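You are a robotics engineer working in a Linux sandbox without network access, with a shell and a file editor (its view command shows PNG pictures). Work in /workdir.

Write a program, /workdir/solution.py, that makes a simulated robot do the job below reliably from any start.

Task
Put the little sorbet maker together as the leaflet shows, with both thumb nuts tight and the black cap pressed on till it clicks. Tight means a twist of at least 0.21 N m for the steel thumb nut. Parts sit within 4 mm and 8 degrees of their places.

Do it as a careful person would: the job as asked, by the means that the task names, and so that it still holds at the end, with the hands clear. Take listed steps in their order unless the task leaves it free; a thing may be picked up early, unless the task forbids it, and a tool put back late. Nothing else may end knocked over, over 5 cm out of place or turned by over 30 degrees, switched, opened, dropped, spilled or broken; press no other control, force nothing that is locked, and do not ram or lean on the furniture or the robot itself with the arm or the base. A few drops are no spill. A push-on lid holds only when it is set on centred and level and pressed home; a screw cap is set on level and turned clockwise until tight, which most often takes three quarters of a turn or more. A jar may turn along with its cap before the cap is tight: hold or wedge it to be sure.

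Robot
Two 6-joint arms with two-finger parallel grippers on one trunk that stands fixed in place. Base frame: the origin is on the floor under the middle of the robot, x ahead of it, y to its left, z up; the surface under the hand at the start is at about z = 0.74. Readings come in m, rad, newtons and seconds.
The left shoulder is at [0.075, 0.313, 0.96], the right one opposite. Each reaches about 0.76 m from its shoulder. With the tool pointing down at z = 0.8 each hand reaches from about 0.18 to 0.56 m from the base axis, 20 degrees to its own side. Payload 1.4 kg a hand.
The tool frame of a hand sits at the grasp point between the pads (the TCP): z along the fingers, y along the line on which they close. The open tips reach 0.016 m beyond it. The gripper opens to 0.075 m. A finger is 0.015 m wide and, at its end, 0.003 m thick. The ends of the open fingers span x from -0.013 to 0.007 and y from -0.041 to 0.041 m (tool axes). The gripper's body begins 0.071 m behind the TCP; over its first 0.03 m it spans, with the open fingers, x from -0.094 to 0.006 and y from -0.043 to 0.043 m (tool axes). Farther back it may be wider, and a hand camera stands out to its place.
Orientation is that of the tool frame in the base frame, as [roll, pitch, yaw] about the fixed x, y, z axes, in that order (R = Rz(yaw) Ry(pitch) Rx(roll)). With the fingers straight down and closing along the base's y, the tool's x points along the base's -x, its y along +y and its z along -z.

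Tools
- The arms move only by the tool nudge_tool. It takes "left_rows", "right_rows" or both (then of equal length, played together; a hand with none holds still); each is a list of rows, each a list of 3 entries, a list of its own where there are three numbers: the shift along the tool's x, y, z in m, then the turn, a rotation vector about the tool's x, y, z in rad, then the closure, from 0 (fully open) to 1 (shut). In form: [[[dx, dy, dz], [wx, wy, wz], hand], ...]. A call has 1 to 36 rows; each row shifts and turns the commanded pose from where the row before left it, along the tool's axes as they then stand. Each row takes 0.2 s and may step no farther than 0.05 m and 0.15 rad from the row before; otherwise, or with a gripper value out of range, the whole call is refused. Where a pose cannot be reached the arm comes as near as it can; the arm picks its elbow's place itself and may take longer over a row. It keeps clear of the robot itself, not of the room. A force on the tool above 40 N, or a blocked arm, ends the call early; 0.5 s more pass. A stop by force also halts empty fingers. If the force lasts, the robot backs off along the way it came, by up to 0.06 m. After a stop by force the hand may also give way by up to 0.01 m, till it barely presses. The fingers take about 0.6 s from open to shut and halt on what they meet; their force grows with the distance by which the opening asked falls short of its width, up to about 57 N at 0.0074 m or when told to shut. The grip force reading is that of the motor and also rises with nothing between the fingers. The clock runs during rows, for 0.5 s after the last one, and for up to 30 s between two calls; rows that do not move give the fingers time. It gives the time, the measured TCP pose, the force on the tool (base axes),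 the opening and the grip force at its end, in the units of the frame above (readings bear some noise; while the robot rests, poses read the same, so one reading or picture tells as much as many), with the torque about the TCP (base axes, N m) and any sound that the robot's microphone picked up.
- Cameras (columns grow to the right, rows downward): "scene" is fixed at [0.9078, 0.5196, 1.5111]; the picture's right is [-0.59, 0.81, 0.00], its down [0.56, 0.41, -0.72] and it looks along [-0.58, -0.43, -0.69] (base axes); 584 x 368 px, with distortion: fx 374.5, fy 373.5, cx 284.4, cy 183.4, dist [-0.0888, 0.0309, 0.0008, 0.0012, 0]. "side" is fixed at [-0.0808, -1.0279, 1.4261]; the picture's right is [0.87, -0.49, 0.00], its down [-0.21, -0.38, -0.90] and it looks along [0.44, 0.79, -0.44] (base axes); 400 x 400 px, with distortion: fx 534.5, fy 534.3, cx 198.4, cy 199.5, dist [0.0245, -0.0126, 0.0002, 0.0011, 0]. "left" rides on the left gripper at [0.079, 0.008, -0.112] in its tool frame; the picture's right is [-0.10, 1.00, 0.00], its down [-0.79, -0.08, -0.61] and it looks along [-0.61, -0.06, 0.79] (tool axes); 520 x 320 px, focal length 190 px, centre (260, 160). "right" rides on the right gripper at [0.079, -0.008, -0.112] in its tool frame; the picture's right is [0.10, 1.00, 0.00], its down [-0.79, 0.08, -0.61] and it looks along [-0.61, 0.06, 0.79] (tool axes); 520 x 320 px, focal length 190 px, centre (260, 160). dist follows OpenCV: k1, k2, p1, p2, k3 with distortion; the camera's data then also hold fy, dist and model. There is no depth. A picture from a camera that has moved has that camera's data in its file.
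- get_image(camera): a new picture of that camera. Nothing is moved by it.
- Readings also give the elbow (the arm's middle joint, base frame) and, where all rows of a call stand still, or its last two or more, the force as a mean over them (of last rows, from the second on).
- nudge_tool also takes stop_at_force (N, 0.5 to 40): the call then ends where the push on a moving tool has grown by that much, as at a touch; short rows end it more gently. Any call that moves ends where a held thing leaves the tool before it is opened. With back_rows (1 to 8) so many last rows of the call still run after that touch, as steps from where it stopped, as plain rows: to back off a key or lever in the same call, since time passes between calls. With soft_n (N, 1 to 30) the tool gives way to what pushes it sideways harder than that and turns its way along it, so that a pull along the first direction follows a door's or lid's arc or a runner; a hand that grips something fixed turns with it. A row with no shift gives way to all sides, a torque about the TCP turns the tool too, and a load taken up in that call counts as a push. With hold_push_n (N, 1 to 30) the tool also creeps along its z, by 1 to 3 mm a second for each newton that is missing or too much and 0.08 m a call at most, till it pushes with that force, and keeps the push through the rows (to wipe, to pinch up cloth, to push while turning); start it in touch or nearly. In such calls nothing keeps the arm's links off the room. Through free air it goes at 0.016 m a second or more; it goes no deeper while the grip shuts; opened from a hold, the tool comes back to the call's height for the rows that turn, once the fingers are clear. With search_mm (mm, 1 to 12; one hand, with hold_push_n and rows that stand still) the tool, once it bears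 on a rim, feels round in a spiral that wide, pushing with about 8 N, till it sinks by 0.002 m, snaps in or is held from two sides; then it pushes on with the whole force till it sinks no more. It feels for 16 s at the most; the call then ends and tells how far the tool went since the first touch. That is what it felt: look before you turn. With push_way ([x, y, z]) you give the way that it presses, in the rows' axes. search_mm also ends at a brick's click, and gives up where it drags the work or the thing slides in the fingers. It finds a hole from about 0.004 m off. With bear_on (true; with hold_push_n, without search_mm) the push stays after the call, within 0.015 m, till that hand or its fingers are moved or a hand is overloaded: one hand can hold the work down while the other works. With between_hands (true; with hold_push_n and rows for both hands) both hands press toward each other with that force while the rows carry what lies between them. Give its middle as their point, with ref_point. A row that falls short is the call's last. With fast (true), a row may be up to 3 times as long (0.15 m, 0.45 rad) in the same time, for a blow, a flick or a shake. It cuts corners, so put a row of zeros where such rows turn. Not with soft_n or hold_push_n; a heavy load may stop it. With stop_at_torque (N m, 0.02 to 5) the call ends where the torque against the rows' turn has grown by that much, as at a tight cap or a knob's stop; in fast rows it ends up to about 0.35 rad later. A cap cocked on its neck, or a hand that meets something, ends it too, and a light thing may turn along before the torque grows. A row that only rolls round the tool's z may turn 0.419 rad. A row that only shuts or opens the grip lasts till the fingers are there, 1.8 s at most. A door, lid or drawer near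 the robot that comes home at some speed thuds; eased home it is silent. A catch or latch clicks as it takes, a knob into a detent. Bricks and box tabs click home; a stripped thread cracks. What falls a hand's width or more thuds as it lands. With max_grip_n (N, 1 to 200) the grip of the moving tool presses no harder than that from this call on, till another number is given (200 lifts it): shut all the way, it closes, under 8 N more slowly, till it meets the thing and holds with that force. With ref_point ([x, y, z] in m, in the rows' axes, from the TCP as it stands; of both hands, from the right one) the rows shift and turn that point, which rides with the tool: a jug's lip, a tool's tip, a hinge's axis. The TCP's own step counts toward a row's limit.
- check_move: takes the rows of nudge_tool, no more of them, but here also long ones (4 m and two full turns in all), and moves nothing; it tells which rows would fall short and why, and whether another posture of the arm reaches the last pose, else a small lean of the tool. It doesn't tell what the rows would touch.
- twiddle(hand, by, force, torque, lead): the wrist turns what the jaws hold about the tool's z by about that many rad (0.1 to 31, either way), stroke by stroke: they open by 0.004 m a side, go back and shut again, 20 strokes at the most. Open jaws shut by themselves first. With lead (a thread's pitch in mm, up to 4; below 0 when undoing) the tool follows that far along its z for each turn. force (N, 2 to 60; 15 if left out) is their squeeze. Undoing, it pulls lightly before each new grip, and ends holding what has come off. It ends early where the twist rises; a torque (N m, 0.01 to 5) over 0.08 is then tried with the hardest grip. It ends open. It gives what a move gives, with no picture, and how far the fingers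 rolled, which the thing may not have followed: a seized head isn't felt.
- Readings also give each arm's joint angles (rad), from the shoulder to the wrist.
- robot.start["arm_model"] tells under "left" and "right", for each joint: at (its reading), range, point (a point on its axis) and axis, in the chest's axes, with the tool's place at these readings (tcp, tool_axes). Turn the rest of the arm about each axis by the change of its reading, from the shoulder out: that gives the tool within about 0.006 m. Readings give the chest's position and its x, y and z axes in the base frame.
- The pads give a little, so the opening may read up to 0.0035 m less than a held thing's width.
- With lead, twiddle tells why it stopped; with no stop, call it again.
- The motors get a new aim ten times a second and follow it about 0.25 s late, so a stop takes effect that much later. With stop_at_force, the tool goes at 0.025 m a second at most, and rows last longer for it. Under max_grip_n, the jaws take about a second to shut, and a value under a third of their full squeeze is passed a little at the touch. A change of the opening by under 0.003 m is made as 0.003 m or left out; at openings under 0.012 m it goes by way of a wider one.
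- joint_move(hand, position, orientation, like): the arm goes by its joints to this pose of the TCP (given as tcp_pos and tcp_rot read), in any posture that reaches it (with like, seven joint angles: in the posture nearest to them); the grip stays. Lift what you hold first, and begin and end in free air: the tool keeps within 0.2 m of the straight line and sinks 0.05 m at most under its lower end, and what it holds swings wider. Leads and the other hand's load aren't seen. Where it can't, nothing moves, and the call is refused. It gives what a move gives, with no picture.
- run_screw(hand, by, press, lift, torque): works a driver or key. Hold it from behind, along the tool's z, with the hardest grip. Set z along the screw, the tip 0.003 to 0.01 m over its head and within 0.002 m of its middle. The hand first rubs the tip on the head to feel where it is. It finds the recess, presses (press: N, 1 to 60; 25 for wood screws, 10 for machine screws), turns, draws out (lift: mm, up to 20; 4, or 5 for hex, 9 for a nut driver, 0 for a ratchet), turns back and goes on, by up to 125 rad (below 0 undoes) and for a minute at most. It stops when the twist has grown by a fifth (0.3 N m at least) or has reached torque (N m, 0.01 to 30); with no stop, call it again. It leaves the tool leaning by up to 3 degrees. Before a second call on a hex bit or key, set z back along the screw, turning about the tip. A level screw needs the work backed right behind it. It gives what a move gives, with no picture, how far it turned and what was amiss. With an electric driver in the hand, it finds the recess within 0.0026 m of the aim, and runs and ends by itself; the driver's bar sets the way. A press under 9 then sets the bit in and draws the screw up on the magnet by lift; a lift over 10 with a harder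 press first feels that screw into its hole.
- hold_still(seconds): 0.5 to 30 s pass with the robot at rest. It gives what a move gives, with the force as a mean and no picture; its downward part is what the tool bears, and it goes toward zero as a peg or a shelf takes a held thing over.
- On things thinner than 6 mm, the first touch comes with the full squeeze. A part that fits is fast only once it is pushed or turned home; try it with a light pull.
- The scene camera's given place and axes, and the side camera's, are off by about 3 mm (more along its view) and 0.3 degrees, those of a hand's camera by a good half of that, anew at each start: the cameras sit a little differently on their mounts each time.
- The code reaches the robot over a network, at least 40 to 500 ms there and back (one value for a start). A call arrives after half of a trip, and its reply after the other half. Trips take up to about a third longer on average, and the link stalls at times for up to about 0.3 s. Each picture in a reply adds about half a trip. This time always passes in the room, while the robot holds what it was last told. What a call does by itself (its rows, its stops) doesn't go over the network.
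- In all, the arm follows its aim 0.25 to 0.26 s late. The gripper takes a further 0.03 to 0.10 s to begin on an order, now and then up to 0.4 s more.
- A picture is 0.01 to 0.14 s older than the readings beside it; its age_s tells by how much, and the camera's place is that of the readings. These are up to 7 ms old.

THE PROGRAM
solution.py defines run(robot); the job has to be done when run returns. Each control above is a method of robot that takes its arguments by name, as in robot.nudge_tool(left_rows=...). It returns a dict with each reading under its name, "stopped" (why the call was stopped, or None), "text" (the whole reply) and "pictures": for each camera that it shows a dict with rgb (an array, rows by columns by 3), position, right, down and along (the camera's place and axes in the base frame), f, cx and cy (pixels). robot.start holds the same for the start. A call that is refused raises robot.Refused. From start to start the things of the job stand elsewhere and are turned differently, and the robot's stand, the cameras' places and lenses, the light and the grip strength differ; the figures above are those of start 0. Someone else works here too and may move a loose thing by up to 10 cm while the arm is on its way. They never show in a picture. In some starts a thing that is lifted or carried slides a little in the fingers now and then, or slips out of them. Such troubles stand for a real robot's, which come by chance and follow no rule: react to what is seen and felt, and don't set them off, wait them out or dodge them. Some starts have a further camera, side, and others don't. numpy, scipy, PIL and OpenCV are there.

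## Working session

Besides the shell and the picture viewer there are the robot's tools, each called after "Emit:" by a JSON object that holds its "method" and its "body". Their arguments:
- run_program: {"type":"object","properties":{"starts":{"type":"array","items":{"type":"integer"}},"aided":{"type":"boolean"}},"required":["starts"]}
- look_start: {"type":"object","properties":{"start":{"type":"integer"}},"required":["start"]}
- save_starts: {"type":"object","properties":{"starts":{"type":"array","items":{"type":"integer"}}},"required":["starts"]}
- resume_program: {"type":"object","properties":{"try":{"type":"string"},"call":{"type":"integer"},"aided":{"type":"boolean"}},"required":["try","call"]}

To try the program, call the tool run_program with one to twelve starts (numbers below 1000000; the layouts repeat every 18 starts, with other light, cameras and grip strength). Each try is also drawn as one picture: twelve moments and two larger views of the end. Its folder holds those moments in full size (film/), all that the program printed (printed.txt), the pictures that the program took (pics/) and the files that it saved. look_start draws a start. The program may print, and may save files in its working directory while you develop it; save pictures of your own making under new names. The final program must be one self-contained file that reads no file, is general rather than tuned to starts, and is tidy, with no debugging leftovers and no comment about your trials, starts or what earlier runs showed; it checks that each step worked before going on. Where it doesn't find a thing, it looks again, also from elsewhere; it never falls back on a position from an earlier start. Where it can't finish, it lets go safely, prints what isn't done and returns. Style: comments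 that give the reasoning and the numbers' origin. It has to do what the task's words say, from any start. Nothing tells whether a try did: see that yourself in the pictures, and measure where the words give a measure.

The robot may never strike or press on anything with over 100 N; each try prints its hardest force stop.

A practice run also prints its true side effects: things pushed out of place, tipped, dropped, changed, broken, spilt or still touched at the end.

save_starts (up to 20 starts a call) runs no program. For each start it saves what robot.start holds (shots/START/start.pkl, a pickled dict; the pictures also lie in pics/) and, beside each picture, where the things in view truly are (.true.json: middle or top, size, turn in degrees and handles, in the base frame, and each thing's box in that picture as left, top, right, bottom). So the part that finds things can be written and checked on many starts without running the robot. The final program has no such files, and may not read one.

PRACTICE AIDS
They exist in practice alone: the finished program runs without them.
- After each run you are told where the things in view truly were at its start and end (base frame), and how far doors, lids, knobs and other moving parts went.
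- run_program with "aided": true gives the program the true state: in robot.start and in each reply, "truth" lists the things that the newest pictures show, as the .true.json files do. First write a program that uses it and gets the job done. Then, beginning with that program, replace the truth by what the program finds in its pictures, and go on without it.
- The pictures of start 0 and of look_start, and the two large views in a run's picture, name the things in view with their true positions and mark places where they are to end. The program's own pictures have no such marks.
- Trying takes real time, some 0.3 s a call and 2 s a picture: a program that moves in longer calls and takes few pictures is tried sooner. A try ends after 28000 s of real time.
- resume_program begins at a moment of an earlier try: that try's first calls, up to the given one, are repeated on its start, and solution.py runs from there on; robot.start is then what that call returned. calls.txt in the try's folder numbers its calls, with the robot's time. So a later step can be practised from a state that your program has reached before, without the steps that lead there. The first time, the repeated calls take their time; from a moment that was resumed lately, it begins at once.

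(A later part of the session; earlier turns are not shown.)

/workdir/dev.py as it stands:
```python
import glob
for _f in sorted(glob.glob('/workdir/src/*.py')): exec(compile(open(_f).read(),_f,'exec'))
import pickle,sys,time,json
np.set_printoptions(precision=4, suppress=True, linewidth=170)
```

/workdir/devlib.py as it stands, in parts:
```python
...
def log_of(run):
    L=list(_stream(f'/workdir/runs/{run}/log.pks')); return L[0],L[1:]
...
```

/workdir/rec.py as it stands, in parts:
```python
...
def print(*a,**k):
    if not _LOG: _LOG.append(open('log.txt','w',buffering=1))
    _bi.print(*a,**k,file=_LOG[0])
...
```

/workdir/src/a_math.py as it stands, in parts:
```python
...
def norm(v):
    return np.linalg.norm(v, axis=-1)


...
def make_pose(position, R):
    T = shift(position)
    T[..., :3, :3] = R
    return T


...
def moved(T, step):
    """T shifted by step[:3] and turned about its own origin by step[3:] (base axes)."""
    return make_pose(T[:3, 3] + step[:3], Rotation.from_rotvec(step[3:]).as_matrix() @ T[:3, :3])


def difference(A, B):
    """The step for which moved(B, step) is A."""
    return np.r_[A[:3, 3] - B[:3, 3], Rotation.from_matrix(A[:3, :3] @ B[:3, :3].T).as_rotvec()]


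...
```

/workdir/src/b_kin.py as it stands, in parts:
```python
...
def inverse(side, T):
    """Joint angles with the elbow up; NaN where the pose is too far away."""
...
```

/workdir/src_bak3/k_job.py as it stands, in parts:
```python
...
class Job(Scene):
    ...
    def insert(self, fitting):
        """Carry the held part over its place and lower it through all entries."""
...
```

```bash
cd /workdir && sed -n 380,760p src/k_job.py
```

```text
        index = np.r_[0:6, 12:len(known)]
        known[np.ix_(index, index)] += 0.03 * edge_equations([own], bodies, others, 1)[0]

        def doubt(view):
            view.blockers, H = [hand], known.copy()
            H[6:, 6:] += 0.03 * edge_equations([view], bodies, others, 1)[0]
            return np.trace(J @ np.linalg.solve(H, J.T))

        best = min(options, key=doubt)
        print('  observer options', len(options), best.q.round(2), fmt(best.camera[:3, 3] - centre), fmt(np.sqrt(doubt(best) / len(probes))))  #dbg
        self.travel(observer, best.q)

    def watch(self, arm):
        """Pictures of the pail from both hands; the working hand's camera sets the frame."""
        own = self.look(arm)
        self.sighted([own], self.part(PAIL))
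        side = self.look(self.other(arm))
        register(side, self.assembled, self.but(*self.assembled))
        return [own, side]

    def measure(self, views, body, expected, lean, guesses):
        """Fit a part together with the pail and its contents; returns the guess that fits clearly better, if any."""
        pail, others = self.part(PAIL), self.but(body, *self.assembled)
        views[1].spread = 2 * VIEW_SPREAD
        better = reconsider(views, body, guesses, self.assembled + others)
        if better is not None:
            body.pose = expected = better
        views[1].spread = LOOSE_VIEW
        bodies = self.loosen(body, expected, [0.002] * 3 + [lean] * 3)
        old = [b.pose for b in bodies]  #dbg
        cameras = fit(views, bodies, others, trust=0.1)
        for b, o in zip(bodies, old): print('  measured', b.shape.name, fmt(difference(b.pose, o)), round(b.score, 2), round(b.seen), fmt(difference(inv(pail.pose) @ b.pose, np.eye(4))) if b is not pail else (fmt(b.position), fmt(tilt(b.pose)), fmt(views[1].rest)), 'SWITCHED' * (b is body and better is not None)) if b.seen > 10 else 0  #dbg
        record(views, bodies, others, cameras)  #dbg
        if pail.score < 0.38:
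            pail.lost = True
            raise Trouble("the pail is not where it was")
        return better

    def measure_held(self, arm):
        """See how the part sits in the fingers, in which it may have slid."""
        views, body = self.watch(arm), arm.held
        tool = views[0].tool
        # A small part's lean hardly shows, so it is taken to change less.
        lean = 0.012 if body.shape in (NUT, CAP, LID) else 0.02
        # A long slide is followed up in several goes.
        for _ in range(3):
            slid = self.measure(views, body, tool @ arm.first_grip, lean, tool @ slides(body.shape) @ arm.grip)
            arm.grip = inv(tool) @ body.pose
            if slid is not None:
                arm.first_grip = inv(tool) @ slid
            if body.score > 0.65:
                break

    def check_seat(self, fitting, body):
        """See that a part that was let go sits right."""
        step, views = fitting.step, self.watch(fitting.arm)
        if step.pinned:
            body.pose = make_pose(fitting.at(PAIL, step.height)[:3, 3], body.pose[:3, :3])
        x, y, yaw = grid([step.play + MM] * 2 + [0.005 * (body.shape.folds > 0)], 0.5 * MM).T
        guesses = shift(np.c_[x, y, 0 * x]) @ fitting.at(PAIL, step.height) @ spin(2, yaw * (30 if step.keyed else 100))
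        self.measure(views, body, body.pose, 0.04, guesses)
        body.lost = body.score < 0.35
        if body.lost or not self.adopt(body, step):
            body.lost = body.score < 0.5 or step.pinned
            raise Trouble(f"the {body.shape.name} does not sit right")

    def adopt(self, body, step):
        """Tells if a part is in its seat; if so, it is from now on fitted as riding on the pail."""
        rest = inv(self.part(PAIL).pose) @ body.pose
        miss = min((difference(rest, seat) for seat in step.seats), key=lambda miss: norm(miss[3:]))
        off, lean = norm(miss[:2]), norm(miss[3:] * [1, 1, step.keyed])
        print('  adopt?', fmt(miss)) if off < 0.03 else 0  #dbg
        # What is round a pin cannot be off it, however it seems to sit. Another part that has caught on
        # something is 7 mm high at the least; the crank sags by 4 degrees.
        if not (off < 0.008 and -0.011 < miss[2] < 0.0045 and lean < 25 * DEG if step.pinned
                else off < step.play + 0.003 and abs(miss[2]) < 0.0035 and lean < 7.5 * DEG):
            return False
        position = step.seats[0, :3, 3] + np.r_[miss[:2], 0] * step.play / max(off, step.play)
        if body.shape is NUT and miss[2] < -0.003:      # it has been screwed on already
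            position[2] = max(rest[2, 3], BRIDGE_TOP * MM)
        body.expected = make_pose(position, rest[:3, :3]) if body.shape is CRANK else upright(position, heading(rest))
        lean = 0.015 if body.shape is CRANK else 0.002
        body.base, body.spread = self.part(PAIL), [0.3 * MM + 0.25 * step.play] * 2 + [0.4 * MM, lean, lean, 0.02]
        body.pose, self.seated[step] = body.base.pose @ body.expected, body
        self.assembled.append(body)
        # What goes over the dasher's shaft pulls it to within a millimetre of its own middle.
        if body.shape in (LID, BRIDGE, CRANK):
            dasher = self.part(DASHER)
            dasher.expected = upright(np.r_[apply(body.expected, HUB * EZ)[:2], FLOOR[DASHER] * MM], heading(dasher.expected))
            dasher.spread = [0.7 * MM] * 2 + dasher.spread[2:]
        return True

    # ---- Fitting a part ----
    def enter(self, fitting, shape, height, play):
        """Bring the held part past one entry; tells if that worked."""
        arm = fitting.arm
        if fitting.above(shape, height) > 0.025:
            arm.run(arm.straight(fitting.hand(shape, height + HOVER + 0.012)))
        if not play:
            if fitting.step.entries[0][:2] == (shape, height):
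                self.arrive(arm, fitting.hand(shape, height + HOVER), 0.012 * EZ)
            return fitting.sink(shape, height) or fitting.feel_for(shape, height)
        for _ in range(2):
            self.arrive(arm, fitting.hand(shape, height + HOVER), 0.012 * EZ)
            self.measure_held(arm)
            fitting.trim(shape, height, 0.5 * play)
            went_in = fitting.dip(shape, height) or fitting.feel_for(shape, height)
            if fitting.on_pin() if fitting.step.pinned else went_in:
                return True
        return False

    def seat(self, fitting):
        """Bring the held part through all entries onto its seat; tells if that worked."""
        if not all(self.enter(fitting, *entry) for entry in fitting.step.entries):
            return False
        if fitting.lower() or fitting.step.pinned:
            return True
        # It may only seem to be high, having slid in the fingers; or it may need a wiggle.
        self.measure_held(fitting.arm)
        if fitting.above(PAIL, fitting.step.height) > 0.0035:
            fitting.rub(PAIL, fitting.step.height)
        return fitting.lower()

    def place(self, move, step):
        """Carry the held part over its place, lower it into it, let go and check it."""
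        arm, fitting = move.arm, Fitting(self, move, step)
        self.park(self.other(arm))
        self.approach(arm, arm.reach(fitting.hand(PAIL, step.top)), fitting.pail)
        self.go(arm, arm.reach(fitting.hand(PAIL, step.top)))
        arm.resync()
        for _ in range(2):
            self.bring_observer(fitting)
            self.measure_held(arm)
            if self.seat(fitting):
                return self.check_seat(fitting, self.release(arm, move.width + SLACK))
            self.lift(arm, fitting.hand(PAIL, step.top))
        raise Trouble(f"the {step.shape.name} does not go in")

    def screw(self, step):
        """Run a nut down its stud and tighten it."""
        nut = self.seated[step]
        move = plan_strokes(self.arms, self.full_room, nut, nut.base.pose @ shift(*nut.expected[:2, 3], BRIDGE_TOP * MM))
        if not move.arm:
            raise DeadEnd("neither hand can turn a nut")
        self.reach_for(move)
        # After a trouble the count may rest on the nut's height in pictures, which is up to 3 turns off.
        arm, strokes = move.arm, Strokes(move, 3 if step in self.begun else 0.15)
        self.begun.add(step)
        strokes.run()
        arm.freeze()
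        arm.play_rows(arm.rows([arm.goal] * 2) + arm.finger_rows(move.opening))
        arm.run(strokes.arc(move.sweep / 2, 0.14))
        arm.withdraw(hover_height(nut, arm.target) * EZ)
        if strokes.to_go > 2.5:
            nut.lost = True
            raise Trouble("a nut is tight before it is down")
        nut.expected[2, 3] = BRIDGE_TOP * MM

    def snapped(self):
        return any(word in sound for arm in self.arms for sound in arm.sounds for word in ("snap", "click"))

    def press(self, cap):
        """Push the cap down with shut fingers, harder and harder, till it snaps on."""
        move = plan_press(self.arms, self.full_room, cap)
        if not move.arm:
            raise DeadEnd("neither hand can press on the cap")
        self.reach_for(move)
        arm, force = move.arm, 0
        arm.run(arm.straight(shift(0, 0, -0.006) @ arm.target, 0.002))
        arm.freeze()
        arm.load, touch = np.r_[fingertip(arm.pose), 0], arm.pose
        print('  touch', fmt(apply(arm.pose, arm.load[:3]) - apply(cap.pose, CAP.high * EZ)), move.bend, move.push)  #dbg
        # The arm's flex shifts the readings by 0.4 mm a newton; more than that is a slip.
        while (force < HARDEST_PRESS and arm.force[2] < 35 and not self.snapped()
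               and norm(difference(arm.pose, touch)[:3]) < (6 + 0.45 * force) * MM):
            arm.run([arm.goal] * 4, np.outer(force + np.arange(1, 5), move.push))
            force += 4
            print('  press', force, fmt(difference(arm.pose, touch)), fmt(arm.force, 1))  #dbg
        arm.run([arm.goal] * 6, np.outer(force * np.linspace(0.8, 0, 6), move.push))
        arm.withdraw(LIFT * EZ)
        if not self.snapped():
            cap.lost = True
            raise Trouble("the cap has not clicked")

    def square_up(self):
        """Tells if the crank is still square to the bridge after the work on the cap; if not, turns it back."""
        pail, crank = self.part(PAIL), self.part(CRANK)
        arm = min(self.arms, key=lambda arm: norm(arm.pose[:3, 3] - crank.position))
        self.park(self.other(arm))
        views = self.lookouts(arm, apply(crank.pose, CRANK.middle), self.room(arm), 40)
        for view in best_views(views, crank, self.but(crank), 1):
            self.travel(arm, view.q)
        views = [self.look(arm)]
        self.sighted(views, pail)

        def turned(angle):
            return shift(crank.position) @ spin(2, angle) @ shift(-crank.position) @ crank.pose

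        crank.pose, _ = search(views, CRANK, turned(np.arange(-30, 31, 1.5) * DEG), grid([0.002, 0.002, 0], MM), self.but(crank))
        self.sighted(views, crank)
        crank.expected, off = inv(pail.pose) @ crank.pose, wrap(heading(crank.pose) - heading(pail.pose), 90 * DEG)
        print('  crank off', round(off / DEG, 1))  #dbg
        # At 4 degrees the crank's middle is half of the allowed 4 mm off.
        if abs(off) < 4 * DEG:
            return True
        knob = [pinch for pinch in holds(CRANK) if pinch[0] == 22 * MM]
        move = plan_move(self.arms, self.full_room, crank, knob, LIFT, turned(np.array([-off])), LIFT, 0.0)
        if not move.arm:
            raise DeadEnd("neither hand can turn the crank square")
        self.reach_for(move)
        arm = move.arm
        arm.play_rows(arm.finger_rows(0), max_grip_n=10)
        arm.run(arm.within_reach(turned(np.linspace(0, -off, 6)) @ move.hand, arm.play))
        arm.freeze()
        arm.play_rows(arm.rows([arm.goal]) + arm.finger_rows(move.opening))
        arm.withdraw(hover_height(crank, arm.target) * EZ)
        return False

    # ---- Choosing what to do next ----
    def lift_for(self, body, step):
        """How far a part has to be lifted; one that has caught in the pail must go back past all entries."""
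        x, y, z = apply(inv(self.part(PAIL).pose), body.position)
        return max(LIFT, step.top - z) if np.hypot(x, y) < 0.075 or z > 0.1 else LIFT

    def move_to(self, body, step, goals, leeway, rise=LIFT):
        return plan_move(self.arms, self.full_room, body, holds(body.shape), self.lift_for(body, step), goals, rise, leeway)

    def spots(self, body, lean, count):
        return itertools.islice(free_spots(body.shape, lean, self.part(BENCH), self.but(body)), count)

    def stops(self, body, last):
        """Lists of poses in which to set a part down on its way: standing, or still lying but turned."""
        if last:
            yield from self.spots(body, standing(body.shape), 14)
        if tilt(body.pose) > 10 * DEG:
            # The hand can stand a part up if that tips its top away from the shoulder.
            for poses in self.spots(body, body.pose, 14):
                shoulder = min(SHOULDER.values(), key=lambda shoulder: norm(shoulder - poses[0, :3, 3]))
                toward = unit(poses[:, :2, 2]) @ unit((shoulder - poses[0, :3, 3])[:2]) > np.cos(20 * DEG)
                if toward.any():
                    yield poses[toward]

    def tip_over(self, body, step):
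        """A move that tips a part so far that it falls on its next side; failing that, one to a handier spot."""
        # Over the table the hand can tip by 90 degrees at most; a nut falls from 63 degrees on, the others sooner.
        leans = body.pose @ spin(0, np.array([80, 72, 0] if step.pinned else [50, -50, 35, -35, 0]) * DEG)
        moves = (self.move_to(body, step, poses, 3 * MM) for lean in leans for poses in self.spots(body, lean, 4))
        return next((move for move in moves if move.arm), Move())

    def first_move(self, body, step, detours, leeway=0.0):
        """The first move of the best way to the seat with so many stops on the table."""
        if overturned(body):
            return self.tip_over(body, step) if detours == 2 else Move()
        if not detours:
            return self.move_to(body, step, self.part(PAIL).pose @ step.seats, leeway, step.top - step.height)
        best, start, turns = Move(), body.pose, symmetries(body.shape)
        for poses in self.stops(body, last=detours == 1):
            while len(poses) and (move := self.move_to(body, step, poses, leeway)).arm:
                body.pose = move.goal
                cost, body.pose = move.cost + self.first_move(body, step, detours - 1).cost, start
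                if cost < best.cost:
                    best = dataclasses.replace(move, cost=cost)
                # Next, the headings that differ from this one by 30 degrees or more.
                poses = poses[(poses[:, :3, 0] @ (move.goal @ turns)[:, :3, 0].T).max(1) < np.cos(20 * DEG)]
            if best.arm:
                break
        return best

    def move_held(self, arm, goals, rise):
        """The best move to one of the goals with the hold that the arm has."""
        opening, hand = arm.opening + SLACK, inv(arm.grip)
        costs = setting_costs(self.full_room(arm, opening, [arm.held]), hand[None], goals, rise)[0]
        return Move(costs.min(), arm, arm.held, arm.opening, opening, hand, goals[costs.argmin()]) if costs.min() < np.inf else Move()

    def move_aside(self, arm):
        """A move that puts the held part on the table: standing, or else as it lay before."""
        moves = (self.move_held(arm, poses, LIFT)
                 for lean in (standing(arm.held.shape), self.taken) for poses in self.spots(arm.held, lean, 30))
        return next((move for move in moves if move.arm), Move())

    def find_lost(self, step):
        """Look for the lost things that are in the way or are needed now; returns the parts at hand for the step."""
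        if step in self.seated and self.seated[step].lost:
            body = self.seated.pop(step)
            self.assembled.remove(body)
            body.base = None
        bodies = [body for body in self.things if body.shape is step.shape and body not in self.assembled]
        for body in self.things:
            if body.lost and (body.shape in TALL or body in bodies and step not in self.seated):
                self.locate(body)
        return bodies

    def advance(self, step, keep_hold):
        """Make one move toward the end of a step; tells if that is reached."""
        bodies = self.find_lost(step)
        for arm in self.arms:
            if arm.held:
                onward = self.move_held(arm, self.part(PAIL).pose @ step.seats, step.top - step.height)
                aside = Move() if keep_hold and onward.arm else self.move_aside(arm)
                if not (aside.arm or onward.arm):
                    raise DeadEnd(f"there is no room to set the {step.shape.name} down")
                self.set_down(aside) if aside.arm else self.place(onward, step)
                return False
        if step in self.seated or any(self.adopt(body, step) for body in bodies):
            if step.shape is NUT:
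                self.screw(step)
            if step.shape is CAP and not self.snapped():
                self.press(self.seated[step])
            return step.shape is not CAP or self.square_up()
        # The part goes straight to its seat if it can, else by way of the table; a tight squeeze comes last.
        for leeway, detours in itertools.product((0, 3 * MM), range(3)):
            move = min((self.first_move(body, step, detours, leeway) for body in bodies), key=lambda move: move.cost)
            if move.arm:
                break
        else:
            raise DeadEnd(f"no way was found to take the {step.shape.name}")
        self.take(move, step)
        self.set_down(move) if detours else self.place(move, step)
        return False

    def back_off(self):
        """After a trouble: open empty fingers, and raise the hands straight up out of the work."""
        for arm in self.arms:
            if arm.held and arm.opening < EMPTY:
                arm.held.pose = arm.pose @ arm.grip
                arm.held.lost, arm.held, arm.load = True, None, NO_LOAD
            arm.freeze()
            if not arm.held and arm.closure > 0.9:
                arm.play_rows(arm.rows([arm.goal]) + arm.finger_rows(arm.opening + SLACK))
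            room = self.room(arm)
            lowest = apply(arm.pose, room.hand[:, :3])[:, 2].min()
            path = arm.solve(line(arm.target, shift(0, 0, max(self.ceiling() + 0.01 - lowest, 0)) @ arm.target), arm.play)
            arm.follow(list(itertools.takewhile(lambda q: joint_room(q) > 0.02 and room.gap(q)[0] > -0.01, path)))

    def do(self, step):
        """Work at a step till it is done; after a trouble, go on from how things then are."""
        keep_hold, reason = False, f"the {step.shape.name} cannot be held right"
        for arm in self.arms:
            arm.sounds.clear()
        for _ in range(14):
            try:
                if self.advance(step, keep_hold):
                    return
            except Trouble as trouble:
                print("Trouble:", trouble, 't', max(a.reply['t'] for a in self.arms))  #dbg
                # If only the pail has moved, the hold on the part is as good as before.
                reason, keep_hold = trouble, self.part(PAIL).lost
                self.back_off()
        raise DeadEnd(reason)

    def finish(self):
        """Leave the work with the hands empty and clear of it."""
        for arm in sorted(self.arms, key=lambda arm: arm.held is None):
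            with contextlib.suppress(Trouble, self.robot.Refused):
                if arm.held and (move := self.move_aside(arm)).arm:
                    self.set_down(move)
            with contextlib.suppress(Trouble, self.robot.Refused):
                self.park(arm)


def run(robot):
    robot = Recorder(robot)  #dbg
    job, undone = Job(robot), list(STEPS)
    try:
        job.survey()
        checkpoint(job, 'survey')  #dbg
        while undone:
            job.do(undone[0])
            checkpoint(job, f'{8 - len(undone)}{undone[0].shape.name}')  #dbg
            undone.pop(0)
    except (Trouble, DeadEnd, robot.Refused) as reason:
        print(f"Stopped, as {reason}. Not done: {'; '.join(step.text for step in undone)}.")
    except Exception: print(_tb.format_exc())  #dbg
    if job.things:
        job.finish()
    final(job)  #dbg
```

```bash
cd /workdir && cat exp1.py rec.py build.sh; cat tmp/x1.py; cat tmp/x2.py; cat mock.py | head -150
```

```text
AIM=[0]
def run(robot):
    robot=Recorder(robot); job=self=restore(robot,'/workdir/runs/027_start120/state_6crank.pkl')
    def press(cap,aim,lean,top,way,hold,count):
        move = plan_press(self.arms, self.full_room, cap)
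        away=unit(move.push*[1,1,0]); move.push=unit(lean*away-EZ)
        move.hand=inv(cap.pose)@shift(-aim*MM*away-aim**2/36*MM*EZ)@cap.pose@move.hand
        print('AIM',aim,lean,top,way,hold,count)
        self.reach_for(move)
        arm, force = move.arm, 0
        arm.run(arm.straight(shift(0, 0, -0.006) @ arm.target, 0.002))
        arm.freeze()
        arm.load, touch = np.r_[fingertip(arm.pose), 0], arm.pose
        def show(tag):
            d=apply(arm.pose, arm.load[:3]) - apply(cap.pose, CAP.high * EZ)
            tq=arm.force@jacobian(arm.frames,arm.pose[:3,3])[:3]+arm.torque@jacobian(arm.frames,arm.pose[:3,3])[3:]
            print(' ',tag, fmt([d@away,np.cross(away,d)[2],d[2]]), fmt(arm.force, 1), tq.round(1), (inverse(arm.side,arm.aim)-arm.q).round(3), fmt(difference(arm.pose,touch)[3:]), arm.reply['stopped'])
        show('touch')
        while force < top:
            arm.run([arm.goal] * 4, np.outer(force + np.arange(1, 5), move.push)); force += 4
            if force>=16: show('press %d'%force)
        if hold:
            R=arm.aim[:3,:3]
            for _ in range(2):
                arm.read(robot.nudge_tool(**{arm.side+'_rows':arm.finger_rows(0)*count},hold_push_n=hold,push_way=(R.T@unit(-way*away-EZ)).round(3).tolist())); show('hold')
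            arm.read(robot.hold_still(seconds=0.5)); show('after')
        arm.follow([arm.goal] * 6, np.outer(force * np.linspace(0.8, 0, 6), move.push)); show('relieved')
        arm.relax(); show('relaxed')
        arm.withdraw(LIFT * EZ)
    job.square_up=lambda: True
    job.press=lambda cap: None
    try:
        job.do(STEPS[7])
        for args in eval(open('/workdir/tmp/aims.txt').read()):
            try: press(job.seated[STEPS[7]],*args)
            except Trouble as e: print('Trouble',e); job.back_off()
    except Exception: print(_tb.format_exc())
    for l in open('log.txt'):
        if any(w in l for w in ('AIM','touch','snap','Error','press','hold','after','relie','relax','Trouble')): _bi.print(l.strip()[:190])


import pickle as _pk, time as _tm, traceback as _tb, os as _os, builtins as _bi
_LOG=[]; _SHOTS=[]
def print(*a,**k):
    if not _LOG: _LOG.append(open('log.txt','w',buffering=1))
    _bi.print(*a,**k,file=_LOG[0])
_PARTS={'little sorbet pail':'pail','little cream can':'can','little dasher':'dasher','can lid':'lid','iron bridge':'bridge','little crank':'crank','steel thumb nut':'nut','shaft cap':'cap'}
class Recorder:
    def __init__(s, robot): s._r=robot; s.start=robot.start; s.Refused=robot.Refused; s.n=0; s.known=set(); s.f=open('log.pks','wb'); _pk.dump(robot.start,s.f)
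    def __getattr__(s, name):
        def call(**kw):
            try: r=getattr(s._r,name)(**kw)
            except s.Refused as e: print('REFUSED',name,e); raise
            s.n+=1; _pk.dump((name,kw,r),s.f); s.f.flush()
            if name=='get_image':
                for t in r.get('truth',[]):
                    key=(t['name'],tuple(t['centre']),t['yaw'],t['tilt'])
                    if t['name'] in _PARTS and key not in s.known:
                        s.known.add(key); print('      T',s.n,_PARTS[t['name']],t['centre'],t['yaw'],t['tilt'],t['foot_top_z'])
            return r
        return call
_SH={s.name:s for s in (BENCH,PAIL,CAN,DASHER,LID,BRIDGE,NUT,CRANK,CAP,UNSEEN.shape)}
_CL={c.__name__:c for c in (Arm,Body,View,Move,Shape,Job,Fitting,Strokes)}
class _P(_pk.Pickler):
    def persistent_id(s,o):
        if isinstance(o,Recorder): return ('robot',)
        if isinstance(o,Shape) and _SH.get(o.name) is o: return ('shape',o.name)
        if isinstance(o,Step): return ('step',STEPS.index(o))
        if isinstance(o,type) and _CL.get(o.__name__) is o: return ('class',o.__name__)
def _load(path,robot=None):
    class U(_pk.Unpickler):
        def persistent_load(s,p): return robot if p[0]=='robot' else _SH[p[1]] if p[0]=='shape' else STEPS[p[1]] if p[0]=='step' else _CL[p[1]]
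    return U(open(path,'rb')).load()
def _light(v):
    v=copy.copy(v); v.field=v.tints=v.colour=None; return v
def record(views,bodies,others,cameras=None):
    if not _SHOTS: _SHOTS.append(open('shots.pks','wb')); _SHOTS.append(0)
    views=[_light(v) for v in views[-4:]]
    for v in views:
        v.arm=copy.copy(v.arm); v.arm.reply=v.arm.held=None; v.rgb=cv2.imencode('.png',v.rgb)[1]; v.clear=cv2.imencode('.png',v.clear)[1]
    _P(_SHOTS[0]).dump((views,bodies,others,cameras)); _SHOTS[0].flush(); _SHOTS[1]+=1
    _LOG[0].write('[%d]'%(_SHOTS[1]-1))
def checkpoint(job,tag,*more):
    job.calls=job.robot.n; job.more=more; keep=job.last_view; job.last_view={a:_light(v) for a,v in keep.items()}
    _P(open(f'state_{tag}.pkl','wb')).dump(job); job.last_view=keep
    print('== checkpoint',tag,'call',job.robot.n,'t',max(a.reply['t'] for a in job.arms),'real %.0f'%(_tm.time()-_T0))
def restore(robot,path):
    job=_load(path,robot); robot.n=job.calls
    return job
def final(job):
    import resource
    for c in ('scene','side'):
        try: job.robot.get_image(camera=c)
        except Exception: pass
    s='== end t %s calls %d real %.0f cpu %.0f rss %d'%(max(a.reply['t'] for a in job.arms),job.robot.n,_tm.time()-_T0,_tm.process_time(),resource.getrusage(resource.RUSAGE_SELF).ru_maxrss/1024)
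    print(s); _bi.print(s)
    for l in open('log.txt'):
        if 'Trouble' in l or 'Stopped' in l or 'Error' in l: _bi.print(l.strip()[:150])
_T0=_tm.time()
#!/bin/bash
# build.sh mains... : solution.py = src/*.py + mains
cat src/*.py "$@" > solution.py; python3 -m py_compile solution.py
import sys; sys.path.insert(0,'/workdir')
from devlib import *
def presses(run):
    st,log=log_of(run); aim={}
    for i,(n,k,r) in enumerate(log,1):
        if n=='joint_move': aim[k['hand']]=make_pose(k['position'],Rotation.from_euler('xyz',k['orientation']).as_matrix())
        if n!='nudge_tool': continue
        side='left' if 'left_rows' in k else 'right'
        if side not in aim: continue
        for row in k[side+'_rows']: aim[side]=aim[side]@moved(np.eye(4),np.r_[row[0],row[1]])
        T=make_pose(r[side+'_tcp_pos'],Rotation.from_euler('xyz',r[side+'_tcp_rot']).as_matrix())
        d=difference(aim[side],T)
        if norm(d[:3])>0.06 and r[side+'_opening']<0.003:
            if r['stopped']: T=last
            d=difference(aim[side],T); dq=inverse(side,aim[side])-inverse(side,T)
            print(run[-7:],i,len(k[side+'_rows']),'pos %.3f rot %.3f'%(norm(d[:3]),norm(d[3:])),dq.round(3),inverse(side,aim[side]).round(2),r[side+'_ft_force'],r.get('heard'),'STOP' if r['stopped'] else '')
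        last=T
for run in sys.argv[1:]: presses(run)
import glob,re,numpy as np
rows=[]
for f in sorted(glob.glob('runs/02[2-9]_start*/log.txt')+glob.glob('runs/0[3-9]?_start*/log.txt')):
    cur=None
    for l in open(f,errors='ignore'):
        m=re.search(r'  touch \[(.*?)\] \S+ \[(.*?)\]',l)
        if m:
            off=np.array(eval(m[1])); push=np.array(m[2].split(),float); lean=np.hypot(*push[:2])/-push[2]
            away=push[:2]/max(np.hypot(*push[:2]),1e-9); cur=dict(run=f[5:-8],lean=lean,along=off[:2]@away,across=off[0]*away[1]-off[1]*away[0],F=0,snap=False,drift=0); rows.append(cur); cur['away']=away
        if cur and 'snap' in l: cur['snap']=True
        m=re.search(r'  press (\d+) \[(.*?)\] \[(.*?)\]',l)
        if m and cur: cur['F']=int(m[1]); cur['drift']=np.array(eval(m[2]))[:2]@cur['away'] if cur['F']<=20 else cur['drift']
for r in sorted(rows,key=lambda r:(round(r['lean'],2),r['along'])): print('%-13s lean %.2f along %5.1f across %5.1f drift %4.1f F %d %s'%(r['run'],r['lean'],r['along'],r['across'],r['drift'],r['F'],'' if r['snap'] else 'FAIL'))
"""Kinematic stand-in for the robot, to run the job's logic offline: python3 mock.py layout..."""
import os; os.environ['OMP_NUM_THREADS']=os.environ['OPENBLAS_NUM_THREADS']='1'
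import sys; sys.path.insert(0,'/workdir')
import devlib, dev, traceback
from devlib import *
G=dev.__dict__
class Fake:
    Refused=ValueError
    def __init__(s,J):
        s.J=J; s.cmd={a.side:forward(a.side,a.q) for a in J.arms}; s.open={h:.075 for h in s.cmd}; s.t=0; s.calls=s.rows=s.pics=0; s.turn=0; s.start=None; s.width=.02; s.pushes=0; s.stack=[]; s.hold=None
    def reply(s,stopped=None,heard=None):
        r=dict(stopped=stopped,text='',t=round(s.t,1),heard=heard)
        for a in s.J.arms:
            h=a.side; q=inverse(h,s.cmd[h]); assert joint_room(q)>-0.02,('out of reach',h,q,s.stack)
            fr=a.true_frames(q,0.); q=q-a.bias-FRICTION_LAG*a.way+(a.load[3]*GRAVITY)@jacobian(fr,apply(fr[6],a.load[:3]))[:3]/STIFFNESS
            q=a.goal
            if a.held and ('lower' in s.stack and 'on_pin' not in s.stack or 'set_down' in s.stack and 'travel' not in s.stack): q=a.solve(shift(0,0,.003)@a.target,a.play)
            if 'on_pin' in s.stack and a.held: q=a.q+.3*(a.goal-a.q)
            T=forward(h,q)
            r.update({h+'_tcp_pos':T[:3,3],h+'_tcp_rot':Rotation.from_matrix(T[:3,:3]).as_euler('xyz'),h+'_opening':s.open[h],h+'_ft_force':[0,0,0],h+'_ft_torque':[0,0,.1+max(0,s.turn-6.1*2*np.pi)/DEG*.033],h+'_grasp_force':0,h+'_joint angles':[0]*7})
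        return r
    def nudge_tool(s,left_rows=None,right_rows=None,stop_at_torque=None,**kw):
        h='left' if left_rows else 'right'; rows=left_rows or right_rows; assert 1<=len(rows)<=36; s.calls+=1; s.t+=.6
        s.stack=[f.name for f in traceback.extract_stack()]; s.pushes=s.pushes+1 if s.stack[-5:-3].count('press') or (s.stack[-5]=='press') else 0
        for d,w,c in rows:
            assert norm(np.array(d))<=.05 and norm(np.array(w))<=.15 and 0<=c<=1; s.rows+=1; s.t+=.2
            old=s.cmd[h]; s.cmd[h]=old@moved(np.eye(4),np.r_[d,w]); s.open[h]=max(.075*(1-c),s.width)
            if 'turn' in s.stack:
                s.turn-=difference(s.cmd[h],old)[5]
                if stop_at_torque and s.turn>6.1*2*np.pi: return s.reply('stopped: torque')
        return s.reply(heard='snap' if s.pushes==6 else None)
    def joint_move(s,hand,position,orientation,like):
        s.calls+=1; s.t+=.9; s.stack=[]; s.pushes=0; s.cmd[hand]=make_pose(position,Rotation.from_euler('xyz',orientation).as_matrix()); return s.reply()
def make(s):
    S,V,tr=survey_of(RUNS[s],'lev'); J=Job.__new__(Job); J.__dict__.update(S.__dict__); R=J.robot=Fake(J); J.assembled=[J.part(PAIL)]; J.seated={}; J.begun=set(); out=[]
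    for b in J.things: set_upright(b)
    for a in J.arms: a.robot=R; a.skew=np.zeros(6); J.last_view[a]=[v for v in V if v.arm is a][0]; a.read(R.reply())
    def look(arm):
        R.pics+=1; J.last_view[arm].play=arm.play.copy(); v=J.imagine(arm,arm.q); v.opening=arm.opening; v.clear=np.pad(v.free_mask(3)[2:-2,2:-2],2); v.blockers=[arm_as_body(J.other(arm))]; J.last_view[arm]=v; return v
    J.look=look; G['search']=lambda views,shape,poses,shifts,others=():(poses[len(poses)//2],.5); G['reconsider']=lambda *a:None
    G['print']=(lambda *a:out.append(' '.join(map(str,a))))
    g=J.reach_for
    def reach_for(move): R.width=(.025 if move.body.shape is NUT else max(move.width-.001,.004)) if move.width else 0; R.turn=0; g(move)
    J.reach_for=reach_for; J.locate=lambda b:setattr(b,'lost',False)
    su=J.square_up; done=[]
    def square_up():
        if done: return True
        done.append(1); return su()
    J.square_up=square_up
    bo=J.back_off; n=[0]
    def back_off():
        n[0]+=1; bo()
        if n[0]>3: raise RuntimeError('too many')
    J.back_off=back_off
    return J,R,out
def one(s):
    J,R,out=make(s); t0=time.process_time(); o=[]
    for step in STEPS:
        if step.shape is CAP and J.part(CRANK).base:
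            c=J.part(CRANK); c.expected=c.expected@spin(2,(-1)**s*6*DEG); c.pose=c.base.pose@c.expected
        try: J.do(step); o.append(step.shape.name+' %.0f'%R.t)
        except DeadEnd as e:
            o.append('FAILED %s'%e)
            if step not in J.seated:
                b=[b for b in J.things if b.shape is step.shape and b not in J.assembled][0]; b.base=J.part(PAIL); b.expected=step.seats[0]; b.spread=[1e-3]*6; b.pose=b.base.pose@b.expected; J.assembled.append(b)
        except Exception: o.append(traceback.format_exc()[-700:]); break
    else: J.finish()
    open(f'tmp/mock{s}.txt','w').write('\n'.join(out))
    return '%2d '%s+' | '.join(o)+' calls %d rows %d pics %d cpu %.0f'%(R.calls,R.rows,R.pics,time.process_time()-t0)+''.join('\n     '+l for l in out if l.startswith('Trouble'))[:600]
if __name__=='__main__': print('\n'.join(pmap(one,[int(x) for x in sys.argv[1:]] or RUNS)))
```

```bash
cd /workdir && python3 tmp/x2.py; python3 tmp/x1.py 019_start23 2>&1 | tail -14; ls runs | grep 019; ls runs | grep 021
```

```text
022_start46   lean 0.00 along   0.0 across   0.0 drift  0.0 F 24 
024_start81   lean 0.00 along   0.0 across   0.0 drift  0.0 F 32 
027_start118  lean 0.00 along   0.0 across  -0.0 drift  0.0 F 24 
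024_start88   lean 0.06 along  -0.2 across  -1.1 drift -1.0 F 20 
025_start96   lean 0.06 along   0.7 across  -0.7 drift  0.9 F 28 
023_start62   lean 0.06 along   0.8 across   0.9 drift  0.1 F 24 
022_start42   lean 0.06 along   0.9 across   1.0 drift  0.5 F 28 
027_start124  lean 0.06 along   1.2 across   0.7 drift  0.3 F 16 
024_start72   lean 0.12 along  -0.3 across  -0.5 drift  0.2 F 16 
027_start122  lean 0.12 along   0.3 across   0.4 drift  0.6 F 20 
025_start95   lean 0.12 along   0.6 across  -0.9 drift -0.3 F 16 
022_start41   lean 0.12 along   0.6 across  -0.0 drift -0.2 F 20 
025_start90   lean 0.12 along   0.8 across  -0.4 drift  0.7 F 16 
023_start57   lean 0.12 along   1.0 across  -0.8 drift  0.7 F 24 
022_start50   lean 0.12 along   1.0 across  -0.7 drift  1.0 F 32 
023_start58   lean 0.12 along   1.2 across  -0.7 drift  0.5 F 24 
023_start56   lean 0.20 along  -0.1 across   0.4 drift  0.1 F 24 
027_start125  lean 0.20 along  -0.0 across   0.1 drift  0.5 F 24 
024_start79   lean 0.20 along   0.5 across   0.2 drift  2.4 F 20 
024_start89   lean 0.20 along   0.7 across   0.4 drift  1.3 F 20 
029_start120  lean 0.30 along  -5.3 across  -0.4 drift  0.2 F 28 
028_start120  lean 0.30 along  -4.7 across   1.2 drift  0.1 F 28 
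027_start119  lean 0.30 along  -0.6 across   0.9 drift  1.1 F 28 
027_start120  lean 0.30 along   0.1 across  -0.6 drift  0.7 F 32 FAIL
023_start65   lean 0.30 along   0.1 across   0.8 drift  0.9 F 20 
027_start120  lean 0.30 along   0.3 across   1.4 drift  1.1 F 32 FAIL
027_start120  lean 0.30 along   0.4 across  -0.6 drift  0.9 F 24 
022_start37   lean 0.30 along   0.5 across  -0.9 drift  0.3 F 20 
025_start91   lean 0.30 along   0.6 across   1.0 drift  1.3 F 24 
027_start121  lean 0.30 along   0.6 across   0.2 drift  0.7 F 28 
028_start120  lean 0.30 along   0.7 across  -0.1 drift  1.2 F 32 FAIL
027_start120  lean 0.30 along   0.7 across  -0.7 drift  1.3 F 32 FAIL
028_start120  lean 0.30 along   0.7 across  -0.9 drift  1.0 F 32 FAIL
027_start120  lean 0.30 along   0.8 across  -1.4 drift  1.0 F 32 FAIL
027_start120  lean 0.30 along   0.9 across   1.5 drift  1.0 F 32 FAIL
027_start120  lean 0.30 along   0.9 across   1.1 drift  1.8 F 32 FAIL
024_start87   lean 0.30 along   0.9 across  -0.4 drift  1.3 F 32 
027_start123  lean 0.30 along   1.4 across   0.1 drift  2.6 F 32 
024_start85   lean 0.30 along   1.4 across   0.7 drift -0.2 F 20 
022_start48   lean 0.30 along   1.4 across  -0.8 drift  0.1 F 20 
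027_start120  lean 0.30 along   1.5 across  -1.1 drift  1.2 F 32 FAIL
025_start91   lean 0.30 along   1.7 across  -0.7 drift  1.7 F 32 FAIL
024_start85   lean 0.30 along   2.3 across  -1.0 drift  1.1 F 32 FAIL
019_start19
019_start23
019_start25
019_start27
019_start28
019_start30
021_start1
```

```bash
cd /workdir && ls -la runs/019_start23 runs/021_start1 | head -30; grep -n -i "block" runs/019_start*/log.txt | cut -c1-200 | head; grep -n "def log_of" -A12 devlib.py
```

```text
runs/019_start23:
total 164800
drwxr-xr-x   4 agent agent      4096 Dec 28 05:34 .
drwxr-xr-x 109 agent agent      4096 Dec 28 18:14 ..
-rw-r--r--   1 agent agent     18239 Jan  1  1970 calls.txt
drwxr-xr-x   2 agent agent      4096 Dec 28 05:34 film
-rw-r--r--   1 agent agent   2039993 Jan  1  1970 film.png
-rw-r--r--   1 agent agent 104109662 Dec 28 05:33 log.pks
-rw-r--r--   1 agent agent     63099 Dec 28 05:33 log.txt
drwxr-xr-x   2 agent agent     20480 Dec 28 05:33 pics
-rw-r--r--   1 agent agent         0 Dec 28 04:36 printed.txt
-rw-r--r--   1 agent agent  51462463 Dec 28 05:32 shots.pks
-rw-r--r--   1 agent agent    121446 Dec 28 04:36 solution.py
-rw-r--r--   1 agent agent   1357746 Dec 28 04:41 state_0can.pkl
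-rw-r--r--   1 agent agent   1356676 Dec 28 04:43 state_1dasher.pkl
-rw-r--r--   1 agent agent   1356840 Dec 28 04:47 state_2lid.pkl
-rw-r--r--   1 agent agent   1356871 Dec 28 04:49 state_3bridge.pkl
-rw-r--r--   1 agent agent   1357486 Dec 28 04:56 state_4nut.pkl
-rw-r--r--   1 agent agent   1356875 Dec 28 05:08 state_5nut.pkl
-rw-r--r--   1 agent agent   1356881 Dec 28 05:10 state_6crank.pkl
-rw-r--r--   1 agent agent   1357901 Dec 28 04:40 state_survey.pkl

runs/021_start1:
total 4164
drwxr-xr-x   4 agent agent    4096 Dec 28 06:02 .
drwxr-xr-x 109 agent agent    4096 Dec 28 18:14 ..
-rw-r--r--   1 agent agent    1447 Jan  1  1970 calls.txt
drwxr-xr-x   2 agent agent    4096 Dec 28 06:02 film
-rw-r--r--   1 agent agent 1690259 Jan  1  1970 film.png
-rw-r--r--   1 agent agent 2418756 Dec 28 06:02 log.pks
runs/019_start23/log.txt:586:   >> 1218.0 stopped in row 4 (left hand): the arm was blocked; the commanded pose is now the measured one ['stops so far: 1', 'stopped in row 4 (left hand): the arm was b
runs/019_start23/log.txt:590:Trouble: the left arm was stopped in row 4 (left hand): the arm was blocked; the commanded pose is now the measured one t 1221.9
runs/019_start23/log.txt:631:   >> 1273.3 stopped in row 4 (right hand): the arm was blocked; the commanded pose is now the measured one ['stops so far: 2', 'stopped in row 4 (right hand): the arm was
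runs/019_start23/log.txt:635:Trouble: the right arm was stopped in row 4 (right hand): the arm was blocked; the commanded pose is now the measured one t 1277.4
runs/019_start23/log.txt:675:   >> 1324.5 stopped in row 4 (right hand): the arm was blocked; the commanded pose is now the measured one ['stops so far: 3', 'stopped in row 4 (right hand): the arm was
runs/019_start23/log.txt:679:Trouble: the right arm was stopped in row 4 (right hand): the arm was blocked; the commanded pose is now the measured one t 1328.6
runs/019_start23/log.txt:810:   >> 1767.3 stopped in row 4 (right hand): the arm was blocked; the commanded pose is now the measured one ['stops so far: 4', 'stopped in row 4 (right hand): the arm was
runs/019_start23/log.txt:814:Trouble: the right arm was stopped in row 4 (right hand): the arm was blocked; the commanded pose is now the measured one t 1771.5
runs/019_start23/log.txt:853:   >> 1821.0 stopped in row 4 (right hand): the arm was blocked; the commanded pose is now the measured one ['stops so far: 5', 'stopped in row 4 (right hand): the arm was
runs/019_start23/log.txt:857:Trouble: the right arm was stopped in row 4 (right hand): the arm was blocked; the commanded pose is now the measured one t 1825.1
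169:def log_of(run):
170-    L=list(_stream(f'/workdir/runs/{run}/log.pks')); return L[0],L[1:]
171-def state_of(run,tag,st=None):
172-    return _dev_unpickle(f'/workdir/runs/{run}/state_{tag}.pkl',types.SimpleNamespace(start=st))
173-def views_of(J,log,lo,hi):
174-    """rebuild the Views of calls lo..hi (1-based) with the calibration of the checkpoint J"""
175-    A={a.side:a for a in J.arms}; V=[]; before=None
176-    for i,(n,k,r) in enumerate(log[:hi],1):
177-        if n!='get_image': before=r if isinstance(r,dict) else before
178-        elif i>=lo and k['camera'] in A:
179-            for a in A.values(): a.read({**before,'text':'','stopped':None})
180-            a=A[k['camera']]; a.play=np.zeros(6); v=View(a,r['pictures'][a.side]); v.blockers=[arm_as_body(J.other(a))]; v.call=i; v.truth=r.get('truth'); V.append(v)
181-    return V
```

```bash
cd /workdir && for r in 022_start46 024_start81 027_start118 024_start88 025_start96 023_start62 022_start42 027_start124; do echo == $r; grep -E "touch|press |^cap " runs/$r/log.txt | cut -c1-170 | tail -5; done; python3 tmp/x1.py 024_start81 027_start118 022_start50 024_start87 | cut -c1-200
```

```text
== 022_start46
  press 8 [0.0, 0.4, -1.3, -1.0, -0.3, 0.9] [1.5, 1.5, 7.7]
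  press 12 [0.4, 0.1, -2.0, -3.4, 1.2, 0.6] [3.8, 1.5, 12.0]
  press 16 [0.2, 0.3, -2.8, -3.4, 1.2, 0.6] [0.4, 0.1, 14.5]
  press 20 [0.7, 0.3, -3.7, -3.6, 2.2, 0.6] [-4.1, -1.1, 14.9]
  press 24 [0.0, 0.3, -4.6, -5.1, 7.9, 0.5] [-0.7, -0.5, 20.6]
== 024_start81
  press 16 [-1.1, 2.1, -2.4, 7.7, 4.2, 5.2] [-0.9, 0.8, 14.4]
  press 20 [-1.0, 2.8, -3.1, 3.8, 9.2, 5.4] [-2.0, -1.1, 16.5]
  press 24 [-0.8, 3.1, -3.8, 4.9, 10.9, 5.7] [-1.4, -1.6, 19.4]
  press 28 [-1.1, 3.0, -6.1, 4.9, 10.8, 5.7] [-0.7, 1.2, 24.4]
  press 32 [-2.3, 2.6, -8.2, -3.9, 19.2, 6.8] [0.1, -0.2, 28.1]
== 027_start118
  press 8 [0.0, -0.2, -1.3, -2.4, 1.5, 1.7] [-0.5, -0.7, 6.6]
  press 12 [0.4, -0.3, -1.9, -2.4, 1.5, -0.3] [2.4, 0.6, 12.4]
  press 16 [0.5, -0.5, -2.7, -4.8, 2.9, -0.6] [-0.6, -0.4, 14.1]
  press 20 [0.7, -1.2, -3.5, -4.7, 3.0, -0.6] [-1.6, -0.2, 16.4]
  press 24 [0.8, -0.6, -4.8, -5.5, 1.8, 1.3] [0.5, 1.0, 21.7]
== 024_start88
  press 4 [-0.1, -0.4, -0.3, 0.2, 2.2, -0.8] [-4.9, -1.4, 0.1]
  press 8 [0.0, -0.1, -1.2, 0.3, 4.4, 1.4] [1.2, 0.3, 6.7]
  press 12 [-0.7, 0.2, -1.9, -1.7, 6.8, 2.2] [-0.1, 0.3, 10.9]
  press 16 [-1.0, 0.5, -2.8, -1.7, 6.8, 1.2] [-1.2, -1.2, 14.7]
  press 20 [-1.0, -0.1, -4.0, -1.8, 12.1, 1.5] [0.6, 0.8, 19.0]
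== 025_start96
  press 12 [0.7, -0.8, -2.8, 0.1, 0.0, -2.0] [-8.4, -3.1, 6.3]
  press 16 [0.7, -0.4, -3.5, 0.0, 4.5, -1.6] [-6.9, -2.8, 10.3]
  press 20 [0.9, 0.3, -4.5, -0.9, 1.8, -0.0] [-3.7, -1.2, 16.3]
  press 24 [0.8, 0.5, -5.0, -3.6, 7.2, -0.1] [-4.3, -2.3, 18.3]
  press 28 [0.3, 0.0, -7.9, -6.2, 12.5, -0.1] [-2.3, -1.5, 23.9]
== 023_start62
  press 8 [0.0, 0.1, -1.0, 2.7, 0.3, 0.4] [0.4, -0.2, 7.1]
  press 12 [0.1, 0.3, -1.5, 4.0, 1.8, 0.5] [-2.0, 1.7, 8.6]
  press 16 [0.4, 0.5, -2.4, 5.3, 3.4, 0.5] [-0.9, 1.0, 13.2]
  press 20 [0.3, 0.2, -2.9, 5.9, 4.1, 0.5] [-2.7, 1.6, 17.3]
  press 24 [0.1, 0.4, -4.1, 7.9, 5.1, 0.7] [-0.2, 0.3, 23.3]
== 022_start42
  press 12 [-0.4, 0.8, -2.7, 0.1, 6.3, 1.3] [2.4, 2.1, 12.6]
  press 16 [0.1, 0.7, -3.5, 2.8, 4.0, 0.8] [-3.9, -1.1, 12.1]
  press 20 [-0.0, 1.3, -4.6, 0.3, 5.3, 1.3] [-1.3, 0.3, 17.5]
  press 24 [0.5, 1.1, -5.4, -0.5, 8.2, 1.3] [-1.4, 0.1, 19.7]
  press 28 [-0.6, 2.5, -7.2, -2.5, 10.8, 3.0] [-4.8, -3.2, 22.9]
== 027_start124
  touch [1.4, -0.3, -0.1] 0.287493407946914 [ 0.05653103  0.01978205 -0.99820485]
  press 4 [0.2, -0.3, -0.4, -0.5, -1.3, 0.8] [2.5, 1.5, 4.7]
  press 8 [0.2, 0.1, -1.0, -1.3, 0.5, 1.8] [2.7, 1.8, 8.1]
  press 12 [0.4, -0.0, -1.5, -0.2, 3.1, 1.2] [-1.9, -1.6, 10.2]
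  press 16 [0.3, -0.1, -3.1, -1.0, 4.9, 1.2] [2.6, 0.7, 15.6]
start81 480 4 pos 0.066 rot 0.185 [-0.003  0.127  0.081 -0.023 -0.003  0.   ] [ 0.81  0.58 -0.22  1.23  0.01 -0.16] [0.1, -0.2, 28.1] snap 
start50 667 4 pos 0.069 rot 0.178 [-0.003  0.121  0.05   0.007 -0.003  0.002] [-0.67  0.74 -0.53  1.17 -0.16  0.34] [-6.8, 5.6, 15.9] None 
start50 668 4 pos 0.080 rot 0.204 [-0.001  0.135  0.069  0.001 -0.003  0.003] [-0.67  0.76 -0.51  1.17 -0.16  0.34] [-6.1, 5.3, 20.5] None 
start50 669 4 pos 0.089 rot 0.223 [-0.     0.148  0.083 -0.007 -0.003  0.004] [-0.67  0.78 -0.5   1.17 -0.16  0.34] [-2.4, 2.5, 25.9] snap 
start87 595 4 pos 0.074 rot 0.184 [0.    0.111 0.059 0.014 0.017 0.006] [-0.56  0.83 -0.62  1.1  -0.15  0.24] [-3.6, 2.6, 17.8] None 
start87 596 4 pos 0.088 rot 0.220 [0.001 0.13  0.076 0.015 0.016 0.008] [-0.56  0.85 -0.61  1.1  -0.15  0.24] [-6.4, 4.5, 19.5] None 
start87 597 4 pos 0.100 rot 0.249 [0.001 0.152 0.082 0.016 0.021 0.009] [-0.56  0.88 -0.6   1.1  -0.14  0.24] [-5.8, 1.8, 24.8] None 
start87 598 4 pos 0.110 rot 0.275 [0.001 0.167 0.091 0.018 0.026 0.009] [-0.56  0.9  -0.59  1.1  -0.14  0.25] [-3.9, 2.9, 27.9] snap 
```

```bash
cd /workdir && cat > tmp/x3.py <<'E'
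import sys; sys.path.insert(0,'/workdir')
from devlib import *
def presses(run):
    st,log=log_of(run); aim={}; prev=None
    for i,(n,k,r) in enumerate(log,1):
        if n=='joint_move': aim[k['hand']]=make_pose(k['position'],Rotation.from_euler('xyz',k['orientation']).as_matrix())
        if n!='nudge_tool': continue
        side='left' if 'left_rows' in k else 'right'
        if side not in aim: continue
        for row in k[side+'_rows']: aim[side]=aim[side]@moved(np.eye(4),np.r_[row[0],row[1]])
        T=make_pose(r[side+'_tcp_pos'],Rotation.from_euler('xyz',r[side+'_tcp_rot']).as_matrix())
        d=difference(aim[side],T); dq=inverse(side,aim[side])-inverse(side,T)
        line='%s %d %d pos %.3f rot %.3f %s %s'%(run[-7:],i,len(k[side+'_rows']),norm(d[:3]),norm(d[3:]),dq.round(3),r[side+'_ft_force'])
        if r['stopped'] and 'blocked' in r['stopped']:
            print(prev); print('  STOP',(inverse(side,aim[side])-inverse(side,last)).round(3), r['stopped'][:20])
        prev=line; last=T
for run in sys.argv[1:]: presses(run)
E
python3 tmp/x3.py 019_start23 | cut -c1-200
```

```text
start23 533 4 pos 0.125 rot 0.462 [ 0.004  0.171  0.115  0.174  0.03  -0.002] [-1.6, 1.5, 27.6]
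  STOP [ 0.004  0.195  0.131  0.198  0.035 -0.001] stopped in row 4 (le
start23 561 4 pos 0.150 rot 0.563 [0.002 0.136 0.117 0.287 0.171 0.007] [-0.5, -1.5, 25.0]
  STOP [0.002 0.157 0.134 0.331 0.194 0.008] stopped in row 4 (ri
start23 588 4 pos 0.129 rot 0.482 [0.005 0.1   0.099 0.265 0.143 0.008] [2.3, -0.7, 19.6]
  STOP [0.005 0.121 0.117 0.309 0.166 0.008] stopped in row 4 (ri
start23 729 4 pos 0.128 rot 0.482 [0.004 0.107 0.095 0.265 0.139 0.009] [3.2, 1.4, 20.4]
  STOP [0.004 0.128 0.112 0.31  0.162 0.01 ] stopped in row 4 (ri
start23 756 4 pos 0.129 rot 0.480 [0.003 0.104 0.099 0.262 0.142 0.011] [3.5, 1.1, 20.4]
  STOP [0.004 0.124 0.117 0.305 0.165 0.011] stopped in row 4 (ri
start23 781 4 pos 0.112 rot 0.416 [0.006 0.094 0.077 0.232 0.121 0.011] [2.2, -1.3, 16.3]
  STOP [0.007 0.114 0.095 0.277 0.144 0.011] stopped in row 4 (ri
```

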